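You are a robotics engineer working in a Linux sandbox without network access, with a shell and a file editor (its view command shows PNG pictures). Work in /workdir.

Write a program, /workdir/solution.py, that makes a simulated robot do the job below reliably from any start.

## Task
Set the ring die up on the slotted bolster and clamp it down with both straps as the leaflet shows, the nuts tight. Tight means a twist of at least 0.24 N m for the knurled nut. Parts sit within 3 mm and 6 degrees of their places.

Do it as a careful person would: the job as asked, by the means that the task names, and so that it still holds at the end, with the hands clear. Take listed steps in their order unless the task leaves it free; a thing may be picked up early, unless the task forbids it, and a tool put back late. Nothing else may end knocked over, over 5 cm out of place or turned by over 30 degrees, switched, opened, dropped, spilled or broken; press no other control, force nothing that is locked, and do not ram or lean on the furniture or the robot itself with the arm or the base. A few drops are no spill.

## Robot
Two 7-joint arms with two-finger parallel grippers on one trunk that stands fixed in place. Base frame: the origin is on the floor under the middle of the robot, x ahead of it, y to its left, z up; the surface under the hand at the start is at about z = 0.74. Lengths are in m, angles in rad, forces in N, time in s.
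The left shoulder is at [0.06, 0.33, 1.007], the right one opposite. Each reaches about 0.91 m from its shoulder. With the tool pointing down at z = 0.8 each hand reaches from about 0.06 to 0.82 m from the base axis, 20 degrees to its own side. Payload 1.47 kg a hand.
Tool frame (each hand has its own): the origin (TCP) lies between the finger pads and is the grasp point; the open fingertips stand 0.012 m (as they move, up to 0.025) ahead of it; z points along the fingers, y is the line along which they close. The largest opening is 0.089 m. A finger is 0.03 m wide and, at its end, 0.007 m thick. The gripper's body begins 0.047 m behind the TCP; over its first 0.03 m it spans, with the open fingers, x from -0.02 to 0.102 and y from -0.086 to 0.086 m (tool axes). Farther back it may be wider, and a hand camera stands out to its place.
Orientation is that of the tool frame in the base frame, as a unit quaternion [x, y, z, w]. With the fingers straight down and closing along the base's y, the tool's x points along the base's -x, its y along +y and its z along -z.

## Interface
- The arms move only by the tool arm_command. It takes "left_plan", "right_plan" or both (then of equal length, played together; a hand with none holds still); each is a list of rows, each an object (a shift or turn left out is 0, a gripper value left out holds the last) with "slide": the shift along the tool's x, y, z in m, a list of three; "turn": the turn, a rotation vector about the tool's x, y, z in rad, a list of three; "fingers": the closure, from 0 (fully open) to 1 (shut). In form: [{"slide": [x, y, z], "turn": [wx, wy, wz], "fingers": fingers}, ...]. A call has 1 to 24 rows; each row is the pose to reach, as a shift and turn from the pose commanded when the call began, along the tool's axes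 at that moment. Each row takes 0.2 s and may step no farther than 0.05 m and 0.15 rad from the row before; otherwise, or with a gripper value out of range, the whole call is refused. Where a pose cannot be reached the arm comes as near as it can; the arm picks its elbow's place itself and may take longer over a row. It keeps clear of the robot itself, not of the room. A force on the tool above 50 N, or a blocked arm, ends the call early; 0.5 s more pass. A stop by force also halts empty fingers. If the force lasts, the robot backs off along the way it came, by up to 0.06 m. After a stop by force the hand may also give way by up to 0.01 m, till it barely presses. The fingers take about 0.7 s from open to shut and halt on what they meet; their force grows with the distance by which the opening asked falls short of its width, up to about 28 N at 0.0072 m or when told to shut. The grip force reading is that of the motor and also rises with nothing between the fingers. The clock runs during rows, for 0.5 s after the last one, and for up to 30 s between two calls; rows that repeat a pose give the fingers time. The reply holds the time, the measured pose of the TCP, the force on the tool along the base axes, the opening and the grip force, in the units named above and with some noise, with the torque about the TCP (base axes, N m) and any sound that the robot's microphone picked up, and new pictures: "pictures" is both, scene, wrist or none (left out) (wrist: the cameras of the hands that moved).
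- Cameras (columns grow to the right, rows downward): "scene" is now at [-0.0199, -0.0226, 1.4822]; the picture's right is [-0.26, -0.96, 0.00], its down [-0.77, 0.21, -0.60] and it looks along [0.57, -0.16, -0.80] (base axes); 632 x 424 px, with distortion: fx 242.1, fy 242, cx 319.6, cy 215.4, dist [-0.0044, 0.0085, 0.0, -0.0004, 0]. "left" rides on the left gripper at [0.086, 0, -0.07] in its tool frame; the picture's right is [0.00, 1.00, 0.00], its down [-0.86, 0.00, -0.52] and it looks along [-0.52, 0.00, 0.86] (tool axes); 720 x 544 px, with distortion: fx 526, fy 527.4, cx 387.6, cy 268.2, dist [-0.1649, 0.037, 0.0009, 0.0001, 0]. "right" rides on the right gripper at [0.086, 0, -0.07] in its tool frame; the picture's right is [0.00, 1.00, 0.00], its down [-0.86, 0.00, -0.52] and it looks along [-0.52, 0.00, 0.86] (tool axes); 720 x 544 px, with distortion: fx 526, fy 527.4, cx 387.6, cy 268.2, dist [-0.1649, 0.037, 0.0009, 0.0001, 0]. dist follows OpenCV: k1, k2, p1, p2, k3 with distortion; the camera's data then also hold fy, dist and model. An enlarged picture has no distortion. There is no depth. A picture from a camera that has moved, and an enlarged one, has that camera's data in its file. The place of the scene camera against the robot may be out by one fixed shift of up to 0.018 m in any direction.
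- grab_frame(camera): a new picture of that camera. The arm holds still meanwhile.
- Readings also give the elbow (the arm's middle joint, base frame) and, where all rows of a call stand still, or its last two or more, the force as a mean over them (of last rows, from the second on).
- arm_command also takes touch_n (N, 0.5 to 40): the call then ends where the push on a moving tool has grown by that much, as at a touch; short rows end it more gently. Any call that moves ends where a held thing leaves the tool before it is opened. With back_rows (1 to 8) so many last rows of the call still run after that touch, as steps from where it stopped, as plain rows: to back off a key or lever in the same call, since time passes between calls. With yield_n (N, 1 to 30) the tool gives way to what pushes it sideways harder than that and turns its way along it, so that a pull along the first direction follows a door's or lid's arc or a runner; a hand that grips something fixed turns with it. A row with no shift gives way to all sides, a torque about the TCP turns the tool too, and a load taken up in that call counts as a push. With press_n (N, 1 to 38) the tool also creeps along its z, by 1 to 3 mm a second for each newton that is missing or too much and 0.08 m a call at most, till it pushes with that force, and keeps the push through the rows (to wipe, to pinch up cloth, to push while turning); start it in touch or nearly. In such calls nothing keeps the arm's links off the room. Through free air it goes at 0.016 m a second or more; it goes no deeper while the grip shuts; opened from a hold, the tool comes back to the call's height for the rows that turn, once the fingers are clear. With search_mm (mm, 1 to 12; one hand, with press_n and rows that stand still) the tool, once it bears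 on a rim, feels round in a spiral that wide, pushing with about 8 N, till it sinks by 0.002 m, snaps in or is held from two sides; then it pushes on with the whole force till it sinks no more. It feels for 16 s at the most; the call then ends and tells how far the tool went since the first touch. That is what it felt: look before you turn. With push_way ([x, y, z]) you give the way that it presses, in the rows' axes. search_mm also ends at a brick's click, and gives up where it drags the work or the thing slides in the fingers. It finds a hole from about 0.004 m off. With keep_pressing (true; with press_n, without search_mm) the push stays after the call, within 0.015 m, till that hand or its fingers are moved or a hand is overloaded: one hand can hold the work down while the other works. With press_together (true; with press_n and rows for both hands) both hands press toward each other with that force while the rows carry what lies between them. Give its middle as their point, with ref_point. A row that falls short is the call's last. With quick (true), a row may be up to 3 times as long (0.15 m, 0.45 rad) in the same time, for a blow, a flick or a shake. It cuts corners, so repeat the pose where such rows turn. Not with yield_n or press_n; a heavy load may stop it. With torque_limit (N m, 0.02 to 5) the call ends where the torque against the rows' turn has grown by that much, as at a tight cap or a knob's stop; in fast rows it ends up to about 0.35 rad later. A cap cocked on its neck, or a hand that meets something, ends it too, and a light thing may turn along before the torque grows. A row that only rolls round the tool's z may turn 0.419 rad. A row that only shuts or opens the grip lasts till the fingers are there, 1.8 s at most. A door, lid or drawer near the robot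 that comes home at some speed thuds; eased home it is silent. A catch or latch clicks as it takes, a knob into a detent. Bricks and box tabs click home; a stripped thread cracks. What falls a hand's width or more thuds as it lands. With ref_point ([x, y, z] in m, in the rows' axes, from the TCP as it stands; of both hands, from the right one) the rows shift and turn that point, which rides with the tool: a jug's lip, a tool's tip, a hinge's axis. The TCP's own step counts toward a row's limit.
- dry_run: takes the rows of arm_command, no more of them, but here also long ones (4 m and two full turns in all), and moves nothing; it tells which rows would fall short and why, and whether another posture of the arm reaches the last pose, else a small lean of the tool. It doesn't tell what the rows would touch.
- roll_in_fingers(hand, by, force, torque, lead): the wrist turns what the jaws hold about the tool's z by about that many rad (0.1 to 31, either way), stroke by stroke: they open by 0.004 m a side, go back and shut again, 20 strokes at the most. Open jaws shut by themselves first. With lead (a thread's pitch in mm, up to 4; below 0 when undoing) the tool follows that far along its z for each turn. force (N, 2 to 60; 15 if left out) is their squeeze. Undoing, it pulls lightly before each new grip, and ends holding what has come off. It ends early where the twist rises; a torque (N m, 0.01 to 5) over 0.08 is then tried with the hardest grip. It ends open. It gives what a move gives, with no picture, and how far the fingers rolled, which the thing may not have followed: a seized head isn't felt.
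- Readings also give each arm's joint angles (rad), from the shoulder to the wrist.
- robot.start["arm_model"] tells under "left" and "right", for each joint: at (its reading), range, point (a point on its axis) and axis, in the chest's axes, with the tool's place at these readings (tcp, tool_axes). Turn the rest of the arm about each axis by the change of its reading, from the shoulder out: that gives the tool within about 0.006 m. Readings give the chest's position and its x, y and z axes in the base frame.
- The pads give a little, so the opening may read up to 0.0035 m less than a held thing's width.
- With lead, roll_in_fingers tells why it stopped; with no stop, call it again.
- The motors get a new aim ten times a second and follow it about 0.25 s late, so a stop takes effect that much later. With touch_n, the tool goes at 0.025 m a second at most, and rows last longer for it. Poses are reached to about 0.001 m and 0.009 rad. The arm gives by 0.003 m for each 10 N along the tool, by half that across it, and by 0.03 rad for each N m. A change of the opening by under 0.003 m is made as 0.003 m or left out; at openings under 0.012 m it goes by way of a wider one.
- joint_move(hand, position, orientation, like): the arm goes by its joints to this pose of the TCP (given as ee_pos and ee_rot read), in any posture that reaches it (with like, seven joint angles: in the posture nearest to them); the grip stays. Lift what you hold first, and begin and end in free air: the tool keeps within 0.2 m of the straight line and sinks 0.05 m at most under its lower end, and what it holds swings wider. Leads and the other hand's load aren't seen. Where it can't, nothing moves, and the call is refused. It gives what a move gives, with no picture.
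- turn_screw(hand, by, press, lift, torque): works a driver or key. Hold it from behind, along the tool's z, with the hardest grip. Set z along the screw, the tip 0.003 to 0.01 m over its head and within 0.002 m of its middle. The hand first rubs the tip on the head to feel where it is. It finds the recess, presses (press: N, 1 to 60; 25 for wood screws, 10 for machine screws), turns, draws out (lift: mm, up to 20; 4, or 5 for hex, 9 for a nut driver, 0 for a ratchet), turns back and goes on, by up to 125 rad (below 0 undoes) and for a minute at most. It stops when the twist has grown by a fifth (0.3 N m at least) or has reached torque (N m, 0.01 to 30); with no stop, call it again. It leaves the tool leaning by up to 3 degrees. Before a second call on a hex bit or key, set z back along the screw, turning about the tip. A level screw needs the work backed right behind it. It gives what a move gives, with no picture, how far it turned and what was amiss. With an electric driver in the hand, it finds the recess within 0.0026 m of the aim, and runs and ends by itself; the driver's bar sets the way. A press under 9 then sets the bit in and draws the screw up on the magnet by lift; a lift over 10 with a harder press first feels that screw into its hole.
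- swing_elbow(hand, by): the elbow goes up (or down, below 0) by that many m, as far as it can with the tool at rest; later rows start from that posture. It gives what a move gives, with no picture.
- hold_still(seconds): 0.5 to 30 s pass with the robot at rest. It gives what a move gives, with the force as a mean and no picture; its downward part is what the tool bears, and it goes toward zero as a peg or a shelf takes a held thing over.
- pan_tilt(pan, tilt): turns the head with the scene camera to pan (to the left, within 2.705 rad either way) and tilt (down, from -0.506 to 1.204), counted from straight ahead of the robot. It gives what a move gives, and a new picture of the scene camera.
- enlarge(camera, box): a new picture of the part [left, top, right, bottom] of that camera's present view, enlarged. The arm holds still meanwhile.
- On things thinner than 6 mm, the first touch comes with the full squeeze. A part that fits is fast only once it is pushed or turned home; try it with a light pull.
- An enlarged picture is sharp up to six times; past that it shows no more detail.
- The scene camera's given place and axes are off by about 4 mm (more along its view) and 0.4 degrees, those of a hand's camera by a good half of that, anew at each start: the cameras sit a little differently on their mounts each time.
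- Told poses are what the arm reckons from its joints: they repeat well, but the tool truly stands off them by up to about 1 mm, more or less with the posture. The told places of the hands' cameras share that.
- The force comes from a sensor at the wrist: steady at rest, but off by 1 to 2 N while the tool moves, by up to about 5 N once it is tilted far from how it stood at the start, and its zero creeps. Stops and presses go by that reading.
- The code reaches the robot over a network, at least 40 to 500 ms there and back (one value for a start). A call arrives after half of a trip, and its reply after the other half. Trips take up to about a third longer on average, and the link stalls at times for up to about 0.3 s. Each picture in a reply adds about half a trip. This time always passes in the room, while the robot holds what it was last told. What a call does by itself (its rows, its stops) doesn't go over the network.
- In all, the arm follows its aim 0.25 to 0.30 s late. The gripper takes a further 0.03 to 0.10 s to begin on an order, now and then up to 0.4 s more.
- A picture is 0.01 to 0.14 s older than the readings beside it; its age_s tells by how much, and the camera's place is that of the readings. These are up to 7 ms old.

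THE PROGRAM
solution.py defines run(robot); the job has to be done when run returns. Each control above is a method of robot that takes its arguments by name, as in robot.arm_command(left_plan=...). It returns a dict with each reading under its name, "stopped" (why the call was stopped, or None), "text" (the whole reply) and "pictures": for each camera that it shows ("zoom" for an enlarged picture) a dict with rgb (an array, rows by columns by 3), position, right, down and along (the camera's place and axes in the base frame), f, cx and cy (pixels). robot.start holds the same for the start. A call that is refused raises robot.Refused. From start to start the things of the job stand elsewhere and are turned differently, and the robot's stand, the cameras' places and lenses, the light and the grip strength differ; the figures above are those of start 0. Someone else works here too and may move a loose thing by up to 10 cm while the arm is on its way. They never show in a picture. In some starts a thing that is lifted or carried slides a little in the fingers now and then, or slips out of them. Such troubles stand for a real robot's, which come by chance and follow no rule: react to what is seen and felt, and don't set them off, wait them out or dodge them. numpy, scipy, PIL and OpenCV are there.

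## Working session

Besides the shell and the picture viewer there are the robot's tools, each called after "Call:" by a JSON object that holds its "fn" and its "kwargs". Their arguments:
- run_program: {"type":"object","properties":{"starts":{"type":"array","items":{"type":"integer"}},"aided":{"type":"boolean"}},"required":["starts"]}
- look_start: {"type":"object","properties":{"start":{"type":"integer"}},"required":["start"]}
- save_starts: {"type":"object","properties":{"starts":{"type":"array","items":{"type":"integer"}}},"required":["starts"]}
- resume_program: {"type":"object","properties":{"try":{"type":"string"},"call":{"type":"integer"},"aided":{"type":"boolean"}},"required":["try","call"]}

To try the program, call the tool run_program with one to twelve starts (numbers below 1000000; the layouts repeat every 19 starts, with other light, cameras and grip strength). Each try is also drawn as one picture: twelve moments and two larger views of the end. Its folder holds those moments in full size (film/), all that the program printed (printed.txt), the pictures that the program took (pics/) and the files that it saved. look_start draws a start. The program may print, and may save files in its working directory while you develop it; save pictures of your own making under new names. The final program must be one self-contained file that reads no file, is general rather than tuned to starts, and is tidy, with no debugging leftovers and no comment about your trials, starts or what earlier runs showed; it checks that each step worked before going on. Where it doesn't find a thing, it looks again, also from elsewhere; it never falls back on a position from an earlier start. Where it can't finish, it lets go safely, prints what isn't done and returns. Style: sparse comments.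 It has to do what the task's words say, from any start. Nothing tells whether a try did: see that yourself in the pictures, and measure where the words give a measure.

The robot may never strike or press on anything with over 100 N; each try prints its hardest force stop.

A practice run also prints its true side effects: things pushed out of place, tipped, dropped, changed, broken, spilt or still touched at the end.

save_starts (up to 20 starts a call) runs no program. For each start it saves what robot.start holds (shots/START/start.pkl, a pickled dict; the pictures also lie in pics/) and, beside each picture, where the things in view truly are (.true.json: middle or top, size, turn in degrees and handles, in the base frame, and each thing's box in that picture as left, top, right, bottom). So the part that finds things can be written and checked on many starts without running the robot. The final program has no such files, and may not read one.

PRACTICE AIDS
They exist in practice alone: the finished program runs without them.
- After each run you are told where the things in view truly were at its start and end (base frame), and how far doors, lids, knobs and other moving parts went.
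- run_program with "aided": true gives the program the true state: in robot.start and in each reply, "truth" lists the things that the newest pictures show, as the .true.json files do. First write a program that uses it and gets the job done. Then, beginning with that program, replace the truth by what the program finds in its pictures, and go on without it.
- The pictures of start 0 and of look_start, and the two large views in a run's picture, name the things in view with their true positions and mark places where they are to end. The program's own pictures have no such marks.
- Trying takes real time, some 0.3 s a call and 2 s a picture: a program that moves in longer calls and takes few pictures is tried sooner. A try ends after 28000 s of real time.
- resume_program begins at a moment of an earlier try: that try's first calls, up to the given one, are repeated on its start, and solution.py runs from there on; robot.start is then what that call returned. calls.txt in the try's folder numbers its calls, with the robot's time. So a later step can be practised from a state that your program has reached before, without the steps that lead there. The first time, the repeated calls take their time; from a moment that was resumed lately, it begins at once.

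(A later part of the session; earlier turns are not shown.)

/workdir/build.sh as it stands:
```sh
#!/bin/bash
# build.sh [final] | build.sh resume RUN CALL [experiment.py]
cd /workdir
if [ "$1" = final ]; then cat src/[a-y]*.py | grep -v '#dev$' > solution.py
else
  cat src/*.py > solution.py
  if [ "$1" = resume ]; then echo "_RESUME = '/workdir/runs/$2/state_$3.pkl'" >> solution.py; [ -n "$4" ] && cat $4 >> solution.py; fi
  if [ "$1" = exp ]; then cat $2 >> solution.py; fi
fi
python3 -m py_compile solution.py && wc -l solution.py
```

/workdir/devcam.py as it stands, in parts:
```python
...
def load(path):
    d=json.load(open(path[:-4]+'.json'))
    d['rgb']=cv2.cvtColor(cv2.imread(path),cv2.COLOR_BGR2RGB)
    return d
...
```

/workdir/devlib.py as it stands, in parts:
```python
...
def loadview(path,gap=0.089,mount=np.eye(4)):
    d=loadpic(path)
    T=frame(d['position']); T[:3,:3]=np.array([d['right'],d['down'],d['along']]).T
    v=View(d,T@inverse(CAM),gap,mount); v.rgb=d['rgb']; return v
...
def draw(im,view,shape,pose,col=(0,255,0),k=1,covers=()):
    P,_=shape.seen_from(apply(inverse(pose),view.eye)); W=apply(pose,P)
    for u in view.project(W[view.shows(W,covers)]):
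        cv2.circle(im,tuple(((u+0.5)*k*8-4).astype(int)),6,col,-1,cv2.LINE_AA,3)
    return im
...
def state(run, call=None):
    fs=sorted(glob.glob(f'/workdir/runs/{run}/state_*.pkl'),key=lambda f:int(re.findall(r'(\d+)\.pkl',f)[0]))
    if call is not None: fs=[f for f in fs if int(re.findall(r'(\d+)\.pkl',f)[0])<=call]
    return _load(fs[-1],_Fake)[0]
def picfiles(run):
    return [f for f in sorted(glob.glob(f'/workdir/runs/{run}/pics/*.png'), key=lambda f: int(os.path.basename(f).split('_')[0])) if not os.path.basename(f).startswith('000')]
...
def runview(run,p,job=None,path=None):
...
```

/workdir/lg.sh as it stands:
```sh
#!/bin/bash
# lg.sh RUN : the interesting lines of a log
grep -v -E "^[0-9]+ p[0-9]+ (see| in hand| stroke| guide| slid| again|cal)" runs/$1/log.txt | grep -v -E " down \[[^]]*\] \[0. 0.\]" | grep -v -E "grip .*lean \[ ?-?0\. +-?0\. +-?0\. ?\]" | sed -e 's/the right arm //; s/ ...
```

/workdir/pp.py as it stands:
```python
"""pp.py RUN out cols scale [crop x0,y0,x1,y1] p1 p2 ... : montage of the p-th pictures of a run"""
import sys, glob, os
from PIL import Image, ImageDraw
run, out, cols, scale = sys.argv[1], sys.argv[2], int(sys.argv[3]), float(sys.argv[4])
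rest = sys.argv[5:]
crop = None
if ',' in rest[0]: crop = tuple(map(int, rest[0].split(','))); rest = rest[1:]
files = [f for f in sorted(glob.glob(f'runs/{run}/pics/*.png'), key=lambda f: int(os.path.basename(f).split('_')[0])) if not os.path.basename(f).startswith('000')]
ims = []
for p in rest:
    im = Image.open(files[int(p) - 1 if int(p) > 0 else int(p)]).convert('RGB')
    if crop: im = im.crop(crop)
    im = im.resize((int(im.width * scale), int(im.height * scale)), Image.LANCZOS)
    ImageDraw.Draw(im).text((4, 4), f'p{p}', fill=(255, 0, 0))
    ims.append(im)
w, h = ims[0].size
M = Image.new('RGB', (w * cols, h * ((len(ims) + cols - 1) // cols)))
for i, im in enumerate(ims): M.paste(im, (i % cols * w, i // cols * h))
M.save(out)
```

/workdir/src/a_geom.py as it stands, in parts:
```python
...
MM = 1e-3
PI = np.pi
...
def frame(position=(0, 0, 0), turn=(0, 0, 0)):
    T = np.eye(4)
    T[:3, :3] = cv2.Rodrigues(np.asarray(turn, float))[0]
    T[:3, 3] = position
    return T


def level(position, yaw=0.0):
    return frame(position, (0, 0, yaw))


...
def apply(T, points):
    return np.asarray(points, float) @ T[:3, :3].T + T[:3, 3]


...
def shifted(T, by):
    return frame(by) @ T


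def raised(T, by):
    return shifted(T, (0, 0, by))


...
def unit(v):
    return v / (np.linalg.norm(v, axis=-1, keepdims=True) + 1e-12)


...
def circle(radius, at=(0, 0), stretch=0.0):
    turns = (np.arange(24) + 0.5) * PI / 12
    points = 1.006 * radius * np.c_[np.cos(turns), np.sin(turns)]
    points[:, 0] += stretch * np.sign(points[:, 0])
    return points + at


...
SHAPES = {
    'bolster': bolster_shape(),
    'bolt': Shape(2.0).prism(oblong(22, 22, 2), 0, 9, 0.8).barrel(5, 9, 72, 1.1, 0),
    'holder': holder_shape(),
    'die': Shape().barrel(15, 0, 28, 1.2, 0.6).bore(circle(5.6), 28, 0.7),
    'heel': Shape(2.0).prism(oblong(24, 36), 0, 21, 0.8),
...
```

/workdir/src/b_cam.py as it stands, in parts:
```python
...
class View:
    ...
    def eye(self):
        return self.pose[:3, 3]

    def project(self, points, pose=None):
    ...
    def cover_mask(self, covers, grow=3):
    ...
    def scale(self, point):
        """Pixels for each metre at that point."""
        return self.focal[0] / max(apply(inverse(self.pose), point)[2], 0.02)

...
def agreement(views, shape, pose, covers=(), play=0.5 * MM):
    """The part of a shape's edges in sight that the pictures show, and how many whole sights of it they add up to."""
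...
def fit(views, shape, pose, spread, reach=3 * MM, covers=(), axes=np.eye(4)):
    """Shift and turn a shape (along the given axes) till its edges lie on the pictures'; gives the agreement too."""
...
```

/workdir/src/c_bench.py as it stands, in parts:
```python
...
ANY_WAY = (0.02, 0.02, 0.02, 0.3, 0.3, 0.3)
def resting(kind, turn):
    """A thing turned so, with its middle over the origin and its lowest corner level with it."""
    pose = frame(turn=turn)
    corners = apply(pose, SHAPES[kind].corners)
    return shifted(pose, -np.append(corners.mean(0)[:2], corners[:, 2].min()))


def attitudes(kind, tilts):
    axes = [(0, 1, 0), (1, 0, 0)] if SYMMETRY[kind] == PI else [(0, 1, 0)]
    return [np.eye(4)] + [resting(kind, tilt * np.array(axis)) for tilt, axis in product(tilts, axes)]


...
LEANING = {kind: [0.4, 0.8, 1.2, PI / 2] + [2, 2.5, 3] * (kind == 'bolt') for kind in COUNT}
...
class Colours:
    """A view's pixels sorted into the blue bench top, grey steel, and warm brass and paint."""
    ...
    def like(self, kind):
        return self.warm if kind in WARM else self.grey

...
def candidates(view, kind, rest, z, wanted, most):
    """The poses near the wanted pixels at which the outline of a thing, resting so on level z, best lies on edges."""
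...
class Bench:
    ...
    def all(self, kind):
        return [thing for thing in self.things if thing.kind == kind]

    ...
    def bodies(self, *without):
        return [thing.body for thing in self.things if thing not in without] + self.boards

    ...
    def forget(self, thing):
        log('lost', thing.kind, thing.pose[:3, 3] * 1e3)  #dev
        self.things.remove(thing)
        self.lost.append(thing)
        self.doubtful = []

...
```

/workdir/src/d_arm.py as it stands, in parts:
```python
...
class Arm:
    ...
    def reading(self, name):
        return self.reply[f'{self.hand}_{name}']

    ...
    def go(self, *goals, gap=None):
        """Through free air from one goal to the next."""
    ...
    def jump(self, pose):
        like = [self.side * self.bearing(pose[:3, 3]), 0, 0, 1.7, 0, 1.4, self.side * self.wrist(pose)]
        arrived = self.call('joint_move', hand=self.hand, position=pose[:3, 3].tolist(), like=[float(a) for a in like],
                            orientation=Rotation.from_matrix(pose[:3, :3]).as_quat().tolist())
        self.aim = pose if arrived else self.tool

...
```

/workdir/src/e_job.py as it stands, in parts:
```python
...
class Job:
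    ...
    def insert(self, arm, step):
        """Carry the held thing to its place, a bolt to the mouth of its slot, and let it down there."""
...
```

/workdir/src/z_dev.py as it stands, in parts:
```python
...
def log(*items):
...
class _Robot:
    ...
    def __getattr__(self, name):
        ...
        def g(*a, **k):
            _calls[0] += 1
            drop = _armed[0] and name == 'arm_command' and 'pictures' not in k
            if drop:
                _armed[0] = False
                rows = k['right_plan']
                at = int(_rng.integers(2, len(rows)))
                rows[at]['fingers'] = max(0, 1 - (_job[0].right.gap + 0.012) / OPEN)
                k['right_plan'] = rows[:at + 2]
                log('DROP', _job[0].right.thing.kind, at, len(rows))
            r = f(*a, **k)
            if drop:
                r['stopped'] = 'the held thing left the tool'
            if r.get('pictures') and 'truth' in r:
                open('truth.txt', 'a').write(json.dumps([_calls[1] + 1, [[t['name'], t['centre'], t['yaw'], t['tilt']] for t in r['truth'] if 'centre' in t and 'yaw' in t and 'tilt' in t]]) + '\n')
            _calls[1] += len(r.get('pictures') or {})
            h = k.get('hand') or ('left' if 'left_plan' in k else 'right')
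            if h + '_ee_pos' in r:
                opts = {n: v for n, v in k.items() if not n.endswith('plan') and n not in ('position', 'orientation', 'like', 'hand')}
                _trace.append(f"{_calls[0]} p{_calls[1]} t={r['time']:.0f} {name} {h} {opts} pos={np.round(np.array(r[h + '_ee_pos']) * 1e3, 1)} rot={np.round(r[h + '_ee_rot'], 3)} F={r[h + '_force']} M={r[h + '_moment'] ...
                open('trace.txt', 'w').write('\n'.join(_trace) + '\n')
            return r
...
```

```bash
cd /workdir; python3 - <<'E'
s=open('src/z_dev.py').read()
s=s.replace('''gap={r[h + '_finger_gap'] * 1e3:.1f} grip''','''q={np.round(r[h + '_joint angles'], 2)} gap={r[h + '_finger_gap'] * 1e3:.1f} grip''')
open('src/z_dev.py','w').write(s)
E
cat > /tmp/exp1.py <<'E'
def _experiment(job, tag):
    arm = job.right
    print(arm.reading('joint angles'), arm.reading('elbow'))
    try:
        arm.go(shifted(arm.aim, (0, 0.1, 0)))
    except Trouble as t:
        print(t)
    print(arm.reply['text'][:1500])
    print([k for k in arm.reply if 'left' not in k])
    arm.jump(raised(arm.tool, 0.05))
    print(arm.reading('joint angles'), arm.reading('elbow'))
E
./build.sh resume 023_start0 60 /tmp/exp1.py
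```

```text
1625 solution.py
```

Call:
{"fn": "resume_program", "kwargs": {"try": "023_start0", "call": 60, "aided": true}}

```text
start 0: the program ran to its end; ended at 158 s after 2 calls; force stops 0; side effects: none; picture: runs/024_start0/film.png
truly, at the start (base frame, m): die holder middle [0.394, 0.029, 0.749], turned -177.0 degrees; ring die middle [0.642, -0.453, 0.754], turned -49.0 degrees; tee bolt middle [0.653, 0.113, 0.776], turned 169.0 degrees; heel block middle [0.496, -0.267, 0.75], turned 18.0 degrees; clamp strap middle [0.708, -0.179, 0.746], turned -113.0 degrees; thick washer middle [0.431, -0.127, 0.744], turned -36.0 degrees; tee bolt middle [0.392, -0.213, 0.776], turned -178.0 degrees; heel block middle [0.497, -0.202, 0.75], turned -131.0 degrees; clamp strap middle [0.516, -0.519, 0.746], turned 171.0 degrees; thick washer middle [0.697, -0.458, 0.744], turned -119.0 degrees; knurled nut middle [0.482, 0.046, 0.749], turned -2.0 degrees; knurled nut middle [0.533, -0.387, 0.749], turned -107.0 degrees; slotted bolster middle [0.589, -0.16, 0.76], turned -90.0 degrees; clip carton middle [0.468, 0.22, 0.749], turned 0.0 degrees; tag carton middle [0.578, 0.22, 0.749], turned 0.0 degrees; brown mailer right inner wall middle [0.512, 0.291, 0.741], turned to 0.0 degrees (shut 90.0, open 0.0)
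truly, at the end (base frame, m): die holder middle [0.394, 0.029, 0.749], turned -177.0 degrees; ring die middle [0.642, -0.453, 0.754], turned -49.0 degrees; tee bolt middle [0.653, 0.113, 0.776], turned 169.0 degrees; heel block middle [0.496, -0.267, 0.75], turned 18.0 degrees; clamp strap middle [0.708, -0.179, 0.746], turned -113.0 degrees; thick washer middle [0.431, -0.127, 0.744], turned -36.0 degrees; tee bolt middle [0.598, -0.232, 0.784], turned -89.0 degrees; heel block middle [0.497, -0.202, 0.75], turned -131.0 degrees; clamp strap middle [0.516, -0.519, 0.746], turned 171.0 degrees; thick washer middle [0.697, -0.458, 0.744], turned -119.0 degrees; knurled nut middle [0.482, 0.046, 0.749], turned -2.0 degrees; knurled nut middle [0.533, -0.387, 0.749], turned -107.0 degrees; slotted bolster middle [0.589, -0.16, 0.76], turned -90.0 degrees; leaflet middle [0.878, -0.211, 0.873], turned -84.0 degrees; brown mailer front wall middle [0.421, 0.49, 0.741], turned to 0.0 degrees (shut 90.0, open 0.0); brown mailer left front ear middle [0.422, 0.611, 0.741], turned to -0.0 degrees (shut 90.0, open 0.0)
truly, parts that move: brown mailer right inner wall turns from 90 (shut) to 0 (open) degrees: 0 at the start, 0 to 0 on the way, 0 at the end; brown mailer front wall turns from 90 (shut) to 0 (open) degrees: 0 at the start, 0 to 0 on the way, 0 at the end; brown mailer left front ear turns from 90 (shut) to 0 (open) degrees: -0 at the start, -0 to -0 on the way, -0 at the end; brown mailer right front ear turns from 90 (shut) to 0 (open) degrees: -0 at the start, -0 to -0 on the way, -0 at the end
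[0.358, 1.03, -0.55, 0.789, -2.672, -1.421, 1.525] [0.3269, -0.2601, 1.1192]
the right arm fell short
time: 152.8
left_ee_pos: [0.2513, 0.4995, 1.0697]
left_ee_rot: [-0.706, 0.708, -0.001, -0.001]
left_force: [0.3, -0.3, -0.3]
left_moment: [0.04, 0.04, 0.01]
left_finger_gap: 0.089
left_finger_force: 0.0
left_joint angles: [-0.668, -0.768, -0.038, 2.382, -0.024, 1.529, -2.269]
left_elbow: [-0.071, 0.229, 1.2543]
right_ee_pos: [0.5982, -0.1738, 0.8887]
right_ee_rot: [0.7, 0.714, -0.001, 0.0]
right_force: [0.7, -0.1, -0.3]
right_moment: [0.01, 0.09, 0.0]
right_finger_gap: 0.0195
right_finger_force: 0.1
right_joint angles: [0.372, 1.218, -0.595, 0.41, -2.588, -1.578, 1.696]
right_elbow: [0.3411, -0.252, 1.067]
right hand out of reach, approached as far as the arm can: row 2 (row 2: joint 6 at its end (1 is at the shoulder); short by 0.008 m and 0.0 rad)
right joints allow a turn about the tool's z of: [1.571, -4.712]
chest position: [0.0002, -0.0001, 1.007]
chest axes: [[1.0, 0.0, -0.0001], [0.0, 1.0, 0.0], [0.0001, 0.0, 1.0]]
head pan, tilt: [-0.267, 0.932]
['stopped', 'text', 'time', 'right_ee_pos', 'right_ee_rot', 'right_force', 'right_moment', 'right_finger_gap', 'right_finger_force', 'right_joint angles', 'right_elbow', 'right hand out of reach, approached as far as the arm can', "right joints allow a turn about the tool's z of", 'chest position', 'chest axes', 'head pan, tilt', 'truth', 'pictures']
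[0.244, 0.326, 0.044, 1.703, -0.012, 1.115, -1.299] [0.1989, -0.293, 1.268]
```

```bash
cd /workdir; ./lg.sh 023_start3 140 | head -40; echo; ./lg.sh 023_start16 140 | grep -n -i -A14 "DROP heel" | head -60
```

```text
27 p8 DROP bolt 2 9
27 p8 TROUBLE the held thing left the tool
27 p8 lost bolt [ 608.1 -372.3 777.3]
31 p9 found bolt [ 595.2 -374. 748.9] [-9.7 2.1 -0.9] 0.57
31 p9 relay bolt right 6.00
40 p11 put down [ 0.3 0.1 -0.1] lean [ 0. -0. 0.] 0.13
43 p12 relay bolt right 6.00
54 p15 put down [ 0.1 0. -0. ] lean [ 0. 0. -0.] 0.15
57 p16 relay bolt right 6.00
69 p19 put down [ 0. 0. -0.2] lean [ 0. -0. 0.] 0.15
72 p20 relay bolt right 6.00
83 p23 put down [ 0.6 -0.1 -0.1] lean [ 0.1 -0. 0. ] 0.16
86 p24 relay bolt right 6.00
97 p27 put down [ 0.3 -0.1 -0.5] lean [-0. 0. 0.] 0.17
100 p28 TROUBLE the bolt cannot be taken
102 p28 relay bolt right 6.00
113 p31 put down [0.3 0.4 0.2] lean [ 0.1 -0. 0. ] 0.18
116 p32 relay bolt right 6.00
127 p35 put down [ 0. -0.4 -0. ] lean [-0. 0. 0.] 0.19
130 p36 relay bolt right 6.00
141 p39 put down [ 0.4 0.4 -0.3] lean [-0. 0. 0.] 0.20
144 p40 relay bolt right 6.00
155 p43 put down [ 0.1 -0.4 -0.1] lean [-0. 0. 0.] 0.21
158 p44 relay bolt right 6.00
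169 p47 put down [ 0.3 -0. -0.1] lean [-0. -0. 0.] 0.21
172 p48 TROUBLE the bolt cannot be taken
174 p48 relay bolt right 6.00
185 p51 put down [0.1 0.3 0. ] lean [ 0. 0.1 -0. ] 0.22
188 p52 relay bolt right 6.00
197 p54 put down [ 0.5 -0. -0.2] lean [ 0. -0. 0.] 0.23
200 p55 relay bolt right 6.00
209 p57 put down [ 0.3 0.1 -0.1] lean [ 0. 0. -0.] 0.23
212 p58 relay bolt right 6.00
223 p61 put down [ 0.8 -0.3 0.1] lean [-0. -0. -0.] 0.24
226 p62 relay bolt right 6.00
235 p64 put down [0.2 0.5 0.3] lean [-0. 0. 0.] 0.24
238 p65 TROUBLE the bolt cannot be taken
240 p65 relay bolt right 6.00
249 p67 put down [0.5 0.4 0.1] lean [-0. 0. 0.] 0.25
252 p68 relay bolt right 6.00

26:166 p45 DROP heel 9 16
27-166 p45 TROUBLE the held thing left the tool
28-166 p45 lost heel [ 538.4 -156.4 815.5]
29-170 p46 found heel [ 633.4 -120.8 750.2] [ 0. 0. 10.] 0.51
30-183 p50 sits heel [0.3 0.3 0. ] [0. 0. 0.1] 0.80
31-183 p50 relay heel right 2.70
32-188 p51 grip heel room 1.79 gap 24.00 lean [ 0. 2. -0.] 0.94
33-192 p52 put down [ 0.8 0.2 -0.2] lean [ 0. 2. -0.] 0.93
34-202 p55 TROUBLE stopped in row 6 (right hand): the held thing left the tool; the commanded pose is now the measured one
35-202 p55 lost heel [ 595. -219.4 787.6]
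36-206 p56 found heel [ 627.9 -227.8 757.7] [9.5 3.2 0. ] 0.63
37-206 p56 relay heel right 6.00
38-212 p57 grip heel room 6.00 gap 24.00 lean [ 0. 2. -0.] -0.17
39-216 p58 put down [ 1. -0. 0.2] lean [ 0. 2. -0.] -0.07
40-219 p59 relay heel right 6.00
```

```bash
cd /workdir; grep -v -E " (in hand|stroke|guide|slid|again)" runs/023_start1/log.txt | sed -e 's/the right arm //; s/  */ /g' | cut -c1-120 | head -75
```

```text
20 p6 cal [ 539.2 -159.2 740.4] 0.90 [2.8 0.7 0.3] [1.8 2.2 0.8]
22 p7 see bolt [3.5 0.3 0. ] 0.84
25 p7 grip bolt room 6.00 gap 9.70 lean [0. 0. 0.] -1.12
27 p8 DROP bolt 4 13
27 p8 TROUBLE the held thing left the tool
27 p8 lost bolt [ 501.1 -446.5 785.3]
31 p9 found bolt [ 443.5 -414.7 748.8] [-9.3 3.4 -0.9] 0.67
31 p9 relay bolt right 6.00
33 p10 see bolt [-0.3 0.2 1.2] [-9.3 3.4 -1.1] 0.78
36 p10 grip bolt room 6.00 gap 9.70 lean [ 0. -0. 0.] 0.13
40 p11 put down [ 0.4 0.1 -0.1] lean [-0. 0. 0.] 0.13
43 p12 see bolt [0.5 0.3 0. ] [-9.9 0.9 -1.1] 0.68
43 p12 relay bolt left 6.00
47 p13 cal left 0.93 [ 1.2 -1.6 2.2] [ 0.2 3.1 -6.3]
49 p13 TROUBLE the left arm fell short
52 p13 relay bolt left 6.00
56 p14 see bolt [ 0.1 -0.3 0.6] [-9.9 0.9 -1.2] 0.62
59 p14 grip bolt room 6.00 gap 9.70 lean [-0. -5.6 -0. ] 2.12
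62 p15 lost washer [334.1 -74.6 740.4]
62 p15 lost washer [ 369.1 -220.1 740.4]
62 p15 found washer [323.8 -79.5 744.4] [ 0. 0. 10.] 0.81
62 p15 found washer [ 364. -230.4 744.4] [ 0. 0. 10.] 0.71
64 p16 lost washer [323.8 -79.5 740.4]
64 p16 found washer [323.2 -85.4 744.4] [ 0. 0. 10.] 0.77
68 p17 put down [ 0.2 -0.6 0.4] lean [-0. 11.3 0. ] 0.80
71 p18 see bolt [0.6 0.7 0. ] 0.22
71 p18 lost bolt [498.2 59.2 740.4]
71 p18 found bolt [496.3 53.3 776.4] [ 0. 0. 10.] 0.79
74 p19 see bolt [ 0.6 -2.1 0. ] 0.88
77 p19 grip bolt room 6.00 gap 9.70 lean [0. 0. 0.] -1.36
80 p21 lost washer [ 364. -230.4 740.4]
80 p21 found washer [ 369.4 -220.6 744.4] [ 0. 0. 10.] 0.90
82 p21 down [ 0.5 0.2 -0.1] [0. 0.] [-0.1 0.1 -0.2] 9.70
87 p22 sits bolt [-0.6 0.5 0. ] [0. 0. 0.9] 0.82
89 p23 see bolt [ 2.7 -0.1 0. ] 0.36
89 p23 lost bolt [496.3 53.3 740.4]
89 p23 found bolt [497.3 61.1 776.4] [ 0. 0. 10.] 0.83
89 p23 TROUBLE the bolt is not where it was
93 p24 see bolt [0.1 0.1 0. ] 0.84
96 p24 grip bolt room 6.00 gap 9.70 lean [0. 0. 0.] -1.12
98 p25 DROP bolt 4 10
98 p25 TROUBLE the held thing left the tool
98 p25 lost bolt [495.7 -50.8 801.3]
102 p26 lost washer [323.2 -85.4 740.4]
102 p26 found washer [330.4 -75. 744.4] [ 0. 0. 10.] 0.88
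104 p27 found bolt [455.5 12.4 748.8] [-6. 7.9 -0.9] 0.54
104 p27 relay bolt right 6.00
106 p28 see bolt [2.7 1.4 5.9] [-6.1 7.8 -1.8] 0.66
108 p29 see bolt [-0. -0.2 0.1] [-5.9 7.9 -1.8] 0.45
110 p30 see bolt [ 0. 0.2 -5.1] [-6. 7.9 -1.1] 0.65
113 p30 grip bolt room 6.00 gap 9.70 lean [ 0. -5.6 -0. ] -1.50
117 p31 put down [ 0.7 0.9 -0.2] lean [ 0. 11.2 -0. ] -0.65
120 p32 see bolt [0.3 1.7 0. ] 0.79
122 p33 see bolt [-0.8 -0.3 0. ] 0.77
125 p33 grip bolt room 6.00 gap 9.70 lean [0. 0. 0.] -0.62
130 p35 down [ 0.1 -0.1 -0.1] [0. 0.] [ 0.6 -0.1 0.3] 9.70
135 p36 sits bolt [-0.6 0.4 0. ] [0. 0. 0.4] 0.79
137 p37 see holder [ 0.3 -0.4 0. ] 0.90
140 p37 grip holder room 6.00 gap 56.00 lean [0. 0. 0.] -2.23
145 p39 down [-0.1 -0.5 0.3] [0. 0.] [ 0.1 0.1 -5.4] 56.00
148 p40 sits holder [0.3 0.3 0. ] [ 0. 0. -0.3] 0.80
150 p41 see die [0.7 0.2 0. ] 0.84
153 p41 grip die room 6.00 gap 29.30 lean [0. 0. 0.] -1.18
155 p42 DROP die 3 11
155 p42 TROUBLE the held thing left the tool
155 p42 lost die [ 491.2 -335.3 788.5]
159 p43 found die [ 533.1 -369.5 755.4] [-9.5 3.1 0. ] 0.71
159 p43 relay die right 5.76
161 p44 see die [-0.2 0.1 0.1] [-9.5 3. 0.4] 0.74
164 p44 grip die room 5.48 gap 29.30 lean [-0. 10. 0.] 0.23
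168 p45 put down [-0.1 0.4 0.7] lean [-0. -5.4 -0. ] 0.27
171 p46 see die [-1.8 1.4 0. ] 0.82
173 p47 see die [ 0.8 -0.1 0. ] 0.78
176 p47 grip die room 6.00 gap 29.30 lean [0. 0. 0.] 0.35
181 p49 wring [ 0.3 0.1 -1.8] [ 0.2 0.3 -0.5]
```

```bash
cd /workdir; for s in 1 6 16; do python3 - <<E
import json
L=[json.loads(l) for l in open('runs/023_start$s/truth.txt')]
last={}
for p,ts in L:
    for t in ts:
        if t[0] in ('ring die',):
            key=(tuple(round(x,2) for x in t[1]),round(t[3]/5)*5)
            if key!=last.get(t[0]): print($s,p,t)
            last[t[0]]=key
print([ (t[0],t[3]) for t in L[-1][1]])
E
done; python3 pp.py 023_start1 dbg/a.png 2 1.0 43 44
```

```text
1 1 ['ring die', [0.485, -0.356, 0.754], -162.0, 0]
1 43 ['ring die', [0.533, -0.37, 0.755], -108.0, 90]
1 45 ['ring die', [0.52, -0.374, 0.832], -68.0, 178]
1 48 ['ring die', [0.515, -0.371, 0.754], -67.0, 180]
1 49 ['ring die', [0.503, -0.16, 0.849], -42.0, 180]
1 50 ['ring die', [0.549, -0.159, 0.782], -45.0, 180]
[('die holder', 0), ('ring die', 180), ('tee bolt', 0), ('heel block', 180), ('clamp strap', 0), ('thick washer', 0), ('tee bolt', 0), ('heel block', 0), ('clamp strap', 0), ('thick washer', 0), ('knurled nut', 0), ('knurled nut', 0), ('slotted bolster', 0), ('leaflet', 0)]
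6 1 ['ring die', [0.585, -0.438, 0.754], 36.0, 0]
6 36 ['ring die', [0.621, -0.25, 0.848], 94.0, 0]
6 37 ['ring die', [0.599, -0.21, 0.782], 92.0, 0]
[('die holder', 0), ('ring die', 0), ('tee bolt', 0), ('heel block', 0), ('clamp strap', 0), ('thick washer', 0), ('tee bolt', 0), ('heel block', 0), ('clamp strap', 0), ('thick washer', 0), ('knurled nut', 0), ('knurled nut', 0), ('slotted bolster', 0), ('leaflet', 0)]
16 1 ['ring die', [0.309, 0.059, 0.754], -141.0, 0]
16 36 ['ring die', [0.31, 0.022, 0.755], -174.0, 90]
16 38 ['ring die', [0.328, 0.018, 0.776], 118.0, 180]
16 39 ['ring die', [0.337, 0.097, 0.754], 118.0, 180]
16 42 ['ring die', [0.498, -0.156, 0.848], 113.0, 180]
16 43 ['ring die', [0.498, -0.109, 0.782], 111.0, 180]
[('die holder', 0), ('ring die', 180), ('tee bolt', 0), ('heel block', 0), ('clamp strap', 0), ('tee bolt', 0), ('heel block', 0), ('clamp strap', 180), ('thick washer', 0), ('knurled nut', 0), ('knurled nut', 0), ('slotted bolster', 0), ('leaflet', 0), ('brown mailer', 0)]
```

View /workdir/dbg/a.png

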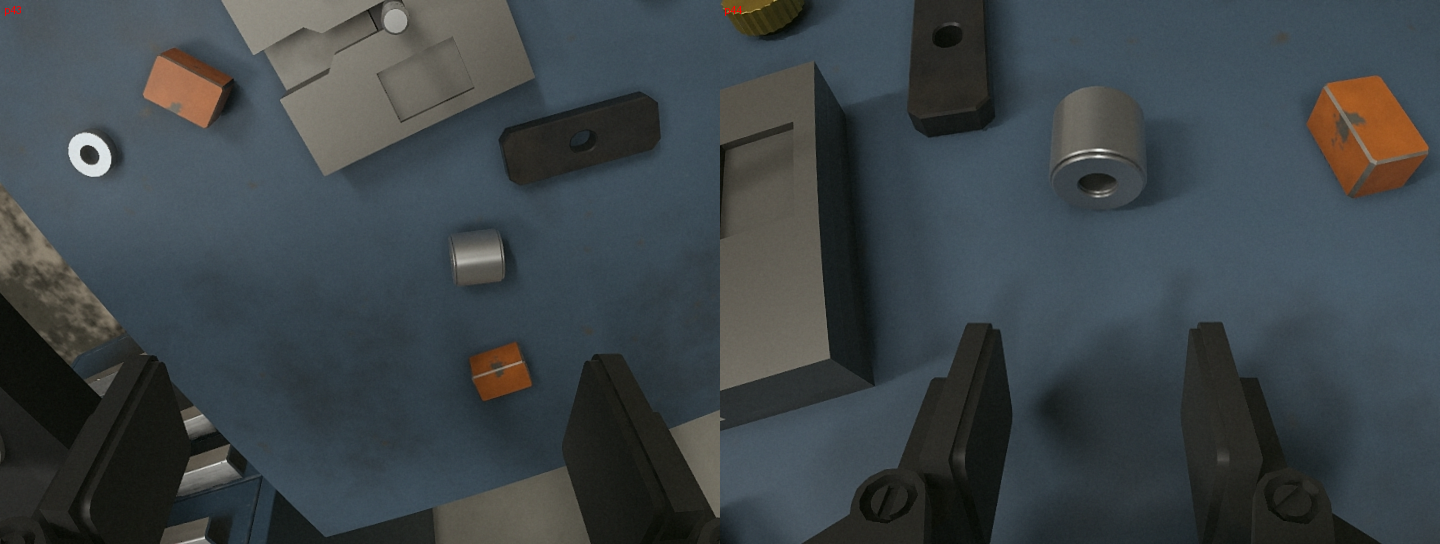

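```bash
cd /workdir; cat > /tmp/t3.py <<'E'
import sys; sys.path.insert(0,'/workdir')
from devlib import *
L={}
for l in open('runs/023_start1/truth.txt'):
    p,ts=json.loads(l); L[p]=ts
fs=picfiles('023_start1'); out=[]
for p in (41,43,44,46,47,50):
    v=loadview(fs[p-1])
    c={41:(0.485,-0.356,0.754),43:(0.533,-0.37,0.755),44:(0.533,-0.37,0.755),46:(0.515,-0.371,0.754),47:(0.515,-0.371,0.754),50:(0.549,-0.159,0.782)}[p]
    u=v.project(np.array(c)); r=int(0.03*v.scale(np.array(c)))
    im=cv2.getRectSubPix(v.rgb,(2*r,2*r),tuple(map(float,u)))
    out.append(cv2.resize(im,(400,400),interpolation=cv2.INTER_CUBIC))
cv2.imwrite('dbg/a.png',np.vstack([np.hstack(out[:3]),np.hstack(out[3:])])[...,::-1])
E
python3 /tmp/t3.py; python3 -c "
import json
for t in json.load(open('/workdir/runs/005_start0/truth.json')):
    if t['name'] in ('ring die','heel block','die holder','knurled nut','clamp strap'): print(t)
" | cut -c1-400 | head -5
```

```text
{'name': 'die holder', 'centre': [0.394, 0.029, 0.749], 'size': [0.084, 0.056, 0.018], 'yaw': -177.0, 'tilt': 0, 'foot_top_z': [0.74, 0.758]}
{'name': 'ring die', 'centre': [0.642, -0.453, 0.754], 'size': [0.03, 0.03, 0.028], 'yaw': -49.0, 'tilt': 0, 'foot_top_z': [0.74, 0.768]}
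{'name': 'heel block', 'centre': [0.496, -0.267, 0.75], 'size': [0.024, 0.036, 0.021], 'yaw': 18.0, 'tilt': 0, 'foot_top_z': [0.74, 0.761]}
{'name': 'clamp strap', 'centre': [0.708, -0.179, 0.746], 'size': [0.084, 0.03, 0.012], 'yaw': -113.0, 'tilt': 0, 'foot_top_z': [0.74, 0.752]}
{'name': 'heel block', 'centre': [0.497, -0.202, 0.75], 'size': [0.024, 0.036, 0.021], 'yaw': -131.0, 'tilt': 0, 'foot_top_z': [0.74, 0.761]}
```

View /workdir/dbg/a.png

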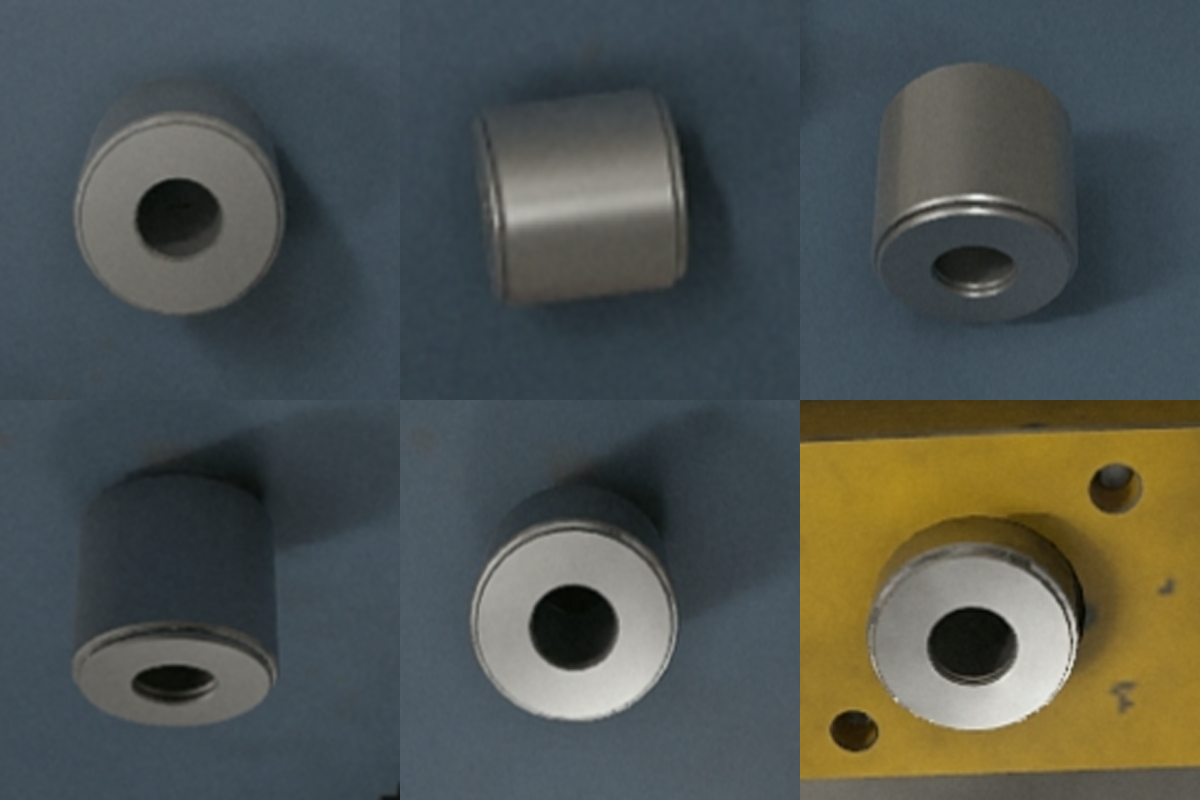

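```bash
cd /workdir; ./lg.sh 023_start17 140 | head -50; python3 - <<E
import json
L=[json.loads(l) for l in open('runs/023_start17/truth.txt')]
for p,ts in L:
    if p in (21,30): print(p,[t for t in ts if t[0] in('tee bolt','slotted bolster','die holder')])
E
ls runs/023_start17/*.pkl; python3 -c "import mujoco" ; python3 -c "import pybullet"
```

```text
27 p8 DROP bolt 13 14
27 p8 TROUBLE the held thing left the tool
27 p8 lost bolt [ 436.9 -178.7 825.5]
33 p10 tracked bolt [ 443.3 -226.7 805. ] [-0. -0. 10.] 0.59
33 p10 relay bolt right 6.00
43 p12 put down [-0.1 0. -1.4] lean [ 0. -0.1 0. ] 0.14
67 p17 sits bolt [-0.6 0.2 0. ] [ 0. 0. -0.7] 0.79
74 p19 DROP bolt 8 14
74 p19 TROUBLE the held thing left the tool
74 p19 lost bolt [ 381.6 -112.3 812.4]
100 p29 tracked bolt [ 417.8 -170.7 764.3] [ 6.6 -6.7 3.4] 0.53
100 p29 relay bolt right -0.88
100 p29 relay holder right 6.00
104 p30 TROUBLE the fingers met something at the holder
106 p30 relay bolt right -0.70
106 p30 relay holder right 6.00
108 p31 lost holder [ 322.6 -207.2 741.5]
108 p31 found holder [ 304.8 -128.6 750.5] [ 0. 0. 10.] 0.92
108 p31 TROUBLE the holder is not where it was
110 p31 relay bolt right -0.70
110 p31 relay holder right 6.00
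119 p33 put down [-0.3 0.3 0. ] lean [-0. -0. -0.] 0.82
122 p34 relay bolt right -1.12
122 p34 relay holder right 6.00
131 p36 put down [ 0.2 -0.2 0.5] lean [ 0. 0. -0.] 0.73
134 p37 relay bolt right -1.12
134 p37 TROUBLE the bolt cannot be taken
136 p37 relay bolt right -1.12
136 p37 TROUBLE the bolt cannot be taken
138 p37 relay bolt right -1.12
138 p37 TROUBLE the bolt cannot be taken
138 p37 relay bolt right -1.12
138 p37 TROUBLE the bolt cannot be taken
138 p37 relay bolt right -1.12
138 p37 TROUBLE the bolt cannot be taken
140 p37 real time 675.11 cpu 166.54
21 [['die holder', [0.323, -0.207, 0.749], 168.0, 0], ['tee bolt', [0.498, -0.182, 0.784], -1.0, 0], ['tee bolt', [0.417, -0.172, 0.762], -46.0, 70], ['slotted bolster', [0.489, -0.11, 0.76], -90.0, 0]]
30 [['die holder', [0.323, -0.207, 0.749], 168.0, 0], ['tee bolt', [0.498, -0.182, 0.784], -1.0, 0], ['tee bolt', [0.417, -0.172, 0.762], -46.0, 70], ['slotted bolster', [0.489, -0.11, 0.76], -90.0, 0]]
runs/023_start17/state_2.pkl
runs/023_start17/state_67.pklTraceback (most recent call last):
  File "<string>", line 1, in <module>
    import pybullet
ModuleNotFoundError: No module named 'pybullet'
```

```bash
cd /workdir; export OMP_NUM_THREADS=1 OPENBLAS_NUM_THREADS=1; cat > /tmp/t4.py <<'E'
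import sys; sys.path.insert(0,'/workdir')
from devlib import *
import time
job=state('023_start17',67); b=job.bench
bolt=min([t for t in b.all('bolt') if t.loose],key=lambda t:t.pose[0,3]); b.forget(bolt)
vs=[runview('023_start17',p,job) for p in range(20,30)]
z=unit(np.array([6.6,-6.7,3.4])); 
best=None
for r in np.arange(0,PI/2,0.2):
    pose=frame((0,0,0),np.cross((0,0,1),z)/np.linalg.norm(np.cross((0,0,1),z))*np.arccos(z[2]))@level((0,0,0),r)
    pose=shifted(pose,np.array([.417,-.172,.762])-apply(pose,(0,0,.036)))
    res=fit(vs[:4],SHAPES['bolt'],pose,ANY_WAY,3*MM,b.bodies())
    if best is None or res[1]>best[1]: best=res
pose=best[0]; print(best[1:],apply(pose,(0,0,.036)),pose[:3,:3])
np.save('/tmp/lean17.npy',pose)
print([np.round(agreement([v],SHAPES['bolt'],pose,b.bodies()),2) for v in vs])
ims=[]
for v in vs[:4]:
    c=apply(pose,(0,0,.036)); u=v.project(c); r=int(0.06*v.scale(c))
    im=draw(v.rgb.copy(),v,SHAPES['bolt'],pose,covers=b.bodies())
    ims.append(np.vstack([cv2.resize(cv2.getRectSubPix(i,(2*r,2*r),tuple(map(float,u))),(360,360),interpolation=cv2.INTER_CUBIC) for i in (v.rgb,im)]))
cv2.imwrite('dbg/a.png',np.hstack(ims)[...,::-1])
for k in range(1,5):
    view=vs[k]; colours=Colours(view,b.blue)
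    small = [thing.body for thing in b.things if thing.kind != 'bolster']
    hidden = view.cover_mask([view.fingers] + small + b.boards, 2)
    for rest in attitudes('bolt',LEANING['bolt']):
        cs=candidates(view,'bolt',rest,b.z+0.025,colours.like('bolt')&~hidden,4)
        for c in cs:
            d=np.linalg.norm(view.project(apply(c,[(0,0,0),(0,0,.072)]))-view.project(apply(pose,[(0,0,0),(0,0,.072)])),axis=1)
            if d.max()<40: print(k,round(np.arccos(rest[2,2]),2),d.round())
E
python3 /tmp/t4.py
```

```text
(np.float64(0.5122184434523394), 3.955801993928319) [ 0.41629284 -0.17238059  0.7635429 ] [[ 0.72061664 -0.26019305  0.6426595 ]
 [ 0.69278281  0.23327326 -0.68237494]
 [ 0.02763394  0.93695419  0.34835787]]
[array([0.65, 0.98]), array([0.32, 0.98]), array([0.55, 1.  ]), array([0.53, 1.  ]), array([0., 0.]), array([0.45, 0.98]), array([0., 0.]), array([0.39, 1.  ]), array([0.26, 1.  ]), array([0.3, 1. ])]
1 0.4 [ 4. 13.]
1 1.57 [ 7. 12.]
2 0.8 [ 6. 38.]
2 1.57 [11. 23.]
3 0.0 [17. 38.]
3 0.4 [ 1. 26.]
3 1.57 [ 8. 24.]
```

View /workdir/dbg/a.png

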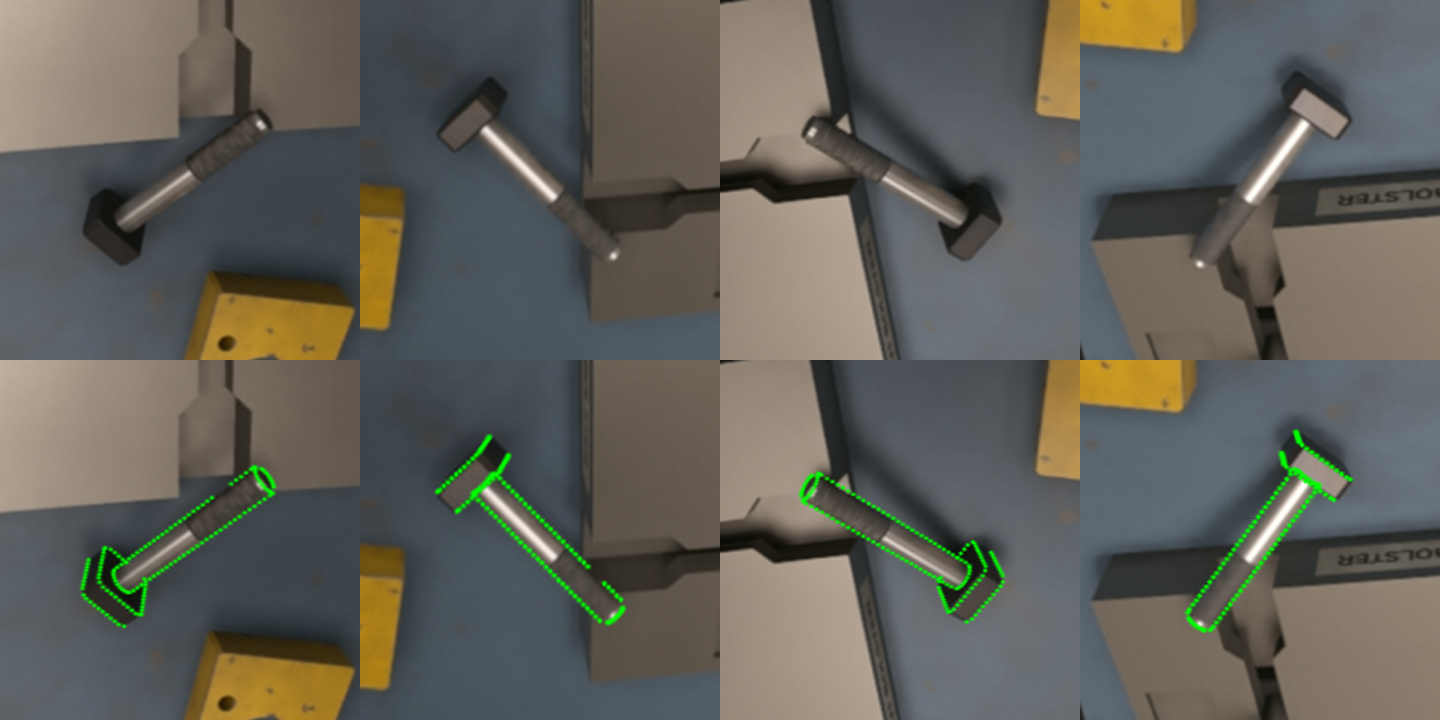

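```bash
cd /workdir; export OMP_NUM_THREADS=1 OPENBLAS_NUM_THREADS=1; cat > /tmp/t5.py <<'E'
import sys; sys.path.insert(0,'/workdir')
from devlib import *
L={}
for l in open('runs/023_start3/truth.txt'):
    p,ts=json.loads(l); L[p]=ts
job=state('023_start3'); job.right.mount=np.eye(4)
out=[]
print([l for l in open('runs/023_start3/log.txt') if ' cal ' in l])
for p in (10,13,12):
    v=runview('023_start3',p,job)
    t=[t for t in L[p] if t[0]=='tee bolt' and t[3]>80][0]; c=np.array(t[1])
    best=max((fit([v],SHAPES['bolt'],level((*c[:2],0.74),y)@resting('bolt',(0,PI/2+.095,0)),ANY_WAY,6*MM) for y in np.arange(0,6.3,.1)),key=lambda r:r[1])
    pose=best[0]; print(best[1:],apply(pose,(0,0,.036)),c)
    # rectify onto the plane through the axis that faces the camera
    ax=pose[:3,2]; n=unit(v.eye-apply(pose,(0,0,.036))); s=unit(np.cross(ax,n))
    zz,ss=np.meshgrid(np.arange(-5,80,1/14)*MM,np.arange(-14,14,1/14)*MM)
    P=pose[:3,3]+zz[...,None]*ax+ss[...,None]*s
    u=v.project(P).astype(np.float32)
    im=cv2.remap(v.rgb,u[...,0],u[...,1],cv2.INTER_CUBIC)
    im=np.clip(im.astype(float)*1.5,0,255).astype(np.uint8)
    for r in (-5,5):
        for z in range(10,73,4): cv2.circle(im,(int((z+5)*14),int((r+14)*14)),1,(0,255,0),-1)
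    for z in range(0,80,10): cv2.putText(im,str(z),(int((z+5)*14),20),0,0.5,(255,0,0))
    out.append(im)
cv2.imwrite('dbg/a.png',np.vstack(out)[...,::-1])
E
python3 /tmp/t5.py; cat survey_dev.py | head -40
```

```text
['20 p6 cal [ 538.4 -209.1  740.4] 0.87 [ 0.2  2.3 -5. ] [-0.7  2.8  0.3]\n']
(np.float64(0.6939347624439047), 1.000000001) [ 0.58567974 -0.3714846   0.71359416] [ 0.596 -0.374  0.748]
(np.float64(0.6653590869653668), 1.000000001) [ 0.59259379 -0.40358869  0.71342165] [ 0.603 -0.407  0.748]
(np.float64(0.5551798095150628), 1.000000001) [ 0.58469025 -0.40093307  0.71732099] [ 0.603 -0.407  0.748]
import numpy as np, json, time
from scipy.spatial.transform import Rotation as Rot
def down(yaw, pitch=0.0):
    return Rot.from_euler('z', yaw) * Rot.from_euler('y', np.pi + pitch)
def wrap(a): return (a+np.pi)%(2*np.pi)-np.pi
class A:
    def __init__(s, robot, hand):
        s.robot, s.hand, s.r = robot, hand, robot.start
        s.sg = 1 if hand=='right' else -1
    def pose(s):
        return np.array(s.r[s.hand+'_ee_pos']), Rot.from_quat(s.r[s.hand+'_ee_rot'])
    def az(s,p): return np.arctan2(p[1]+0.33*s.sg,p[0]-0.06)
    def jm(s, p, yaw, pitch=0):
        az=s.az(p); R=down(yaw,pitch)
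        like=[s.sg*az,0,0,1.7,0,1.4,s.sg*wrap(az-yaw-np.pi)]
        try:
            s.r = s.robot.joint_move(hand=s.hand, position=list(map(float,p)), orientation=list(map(float,R.as_quat())), like=like)
        except s.robot.Refused as e:
            print('refused', e); return
        s.show('jm',p,R)
    def show(s,w,p,R):
        p1,R1=s.pose()
        if np.linalg.norm(p1-p)>0.003 or s.r['stopped']: print(w, s.r['time'], np.round((p1-p)*1000,1), np.round((R.inv()*R1).as_rotvec(),4), s.r[s.hand+'_joint angles'], s.r[s.hand+'_force'], s.r[s.hand+'_finger_gap'], s.r['stopped'])
    def go(s,p,yaw):
        p=np.array(p,float)
        p0,R0=s.pose(); x=R0.apply([1,0,0]); y0=np.arctan2(-x[1],-x[0])
        q7=s.sg*s.r[s.hand+'_joint angles'][6]
        w0=q7+wrap(s.az(p0)-y0-np.pi-q7); w1=wrap(s.az(p)-yaw-np.pi)
        n=int(max(1,np.ceil(np.linalg.norm(p-p0)/0.045),np.ceil((abs(w1-w0)+abs(s.az(p)-s.az(p0)))/0.13)))
        way=[(p0+(p-p0)*t,down(s.az(p0+(p-p0)*t)-np.pi-w0-(w1-w0)*t)) for t in np.arange(1,n+1)/n]
        for i in range(0,n,20):
            pa,Ra=s.pose()
            rows=[dict(slide=list(Ra.inv().apply(q-pa)),turn=list((Ra.inv()*R).as_rotvec())) for q,R in way[i:i+20]]
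            s.r=s.robot.arm_command(**{s.hand+'_plan':rows})
        s.show('go',p,down(yaw))
    def grip(s,f):
        s.r=s.robot.arm_command(**{s.hand+'_plan':[dict(fingers=f)]})
        print('grip',f,s.r['time'],s.r[s.hand+'_finger_gap'],s.r[s.hand+'_finger_force'])
    def shot(s):
        r = s.robot.grab_frame(camera=s.hand)
```

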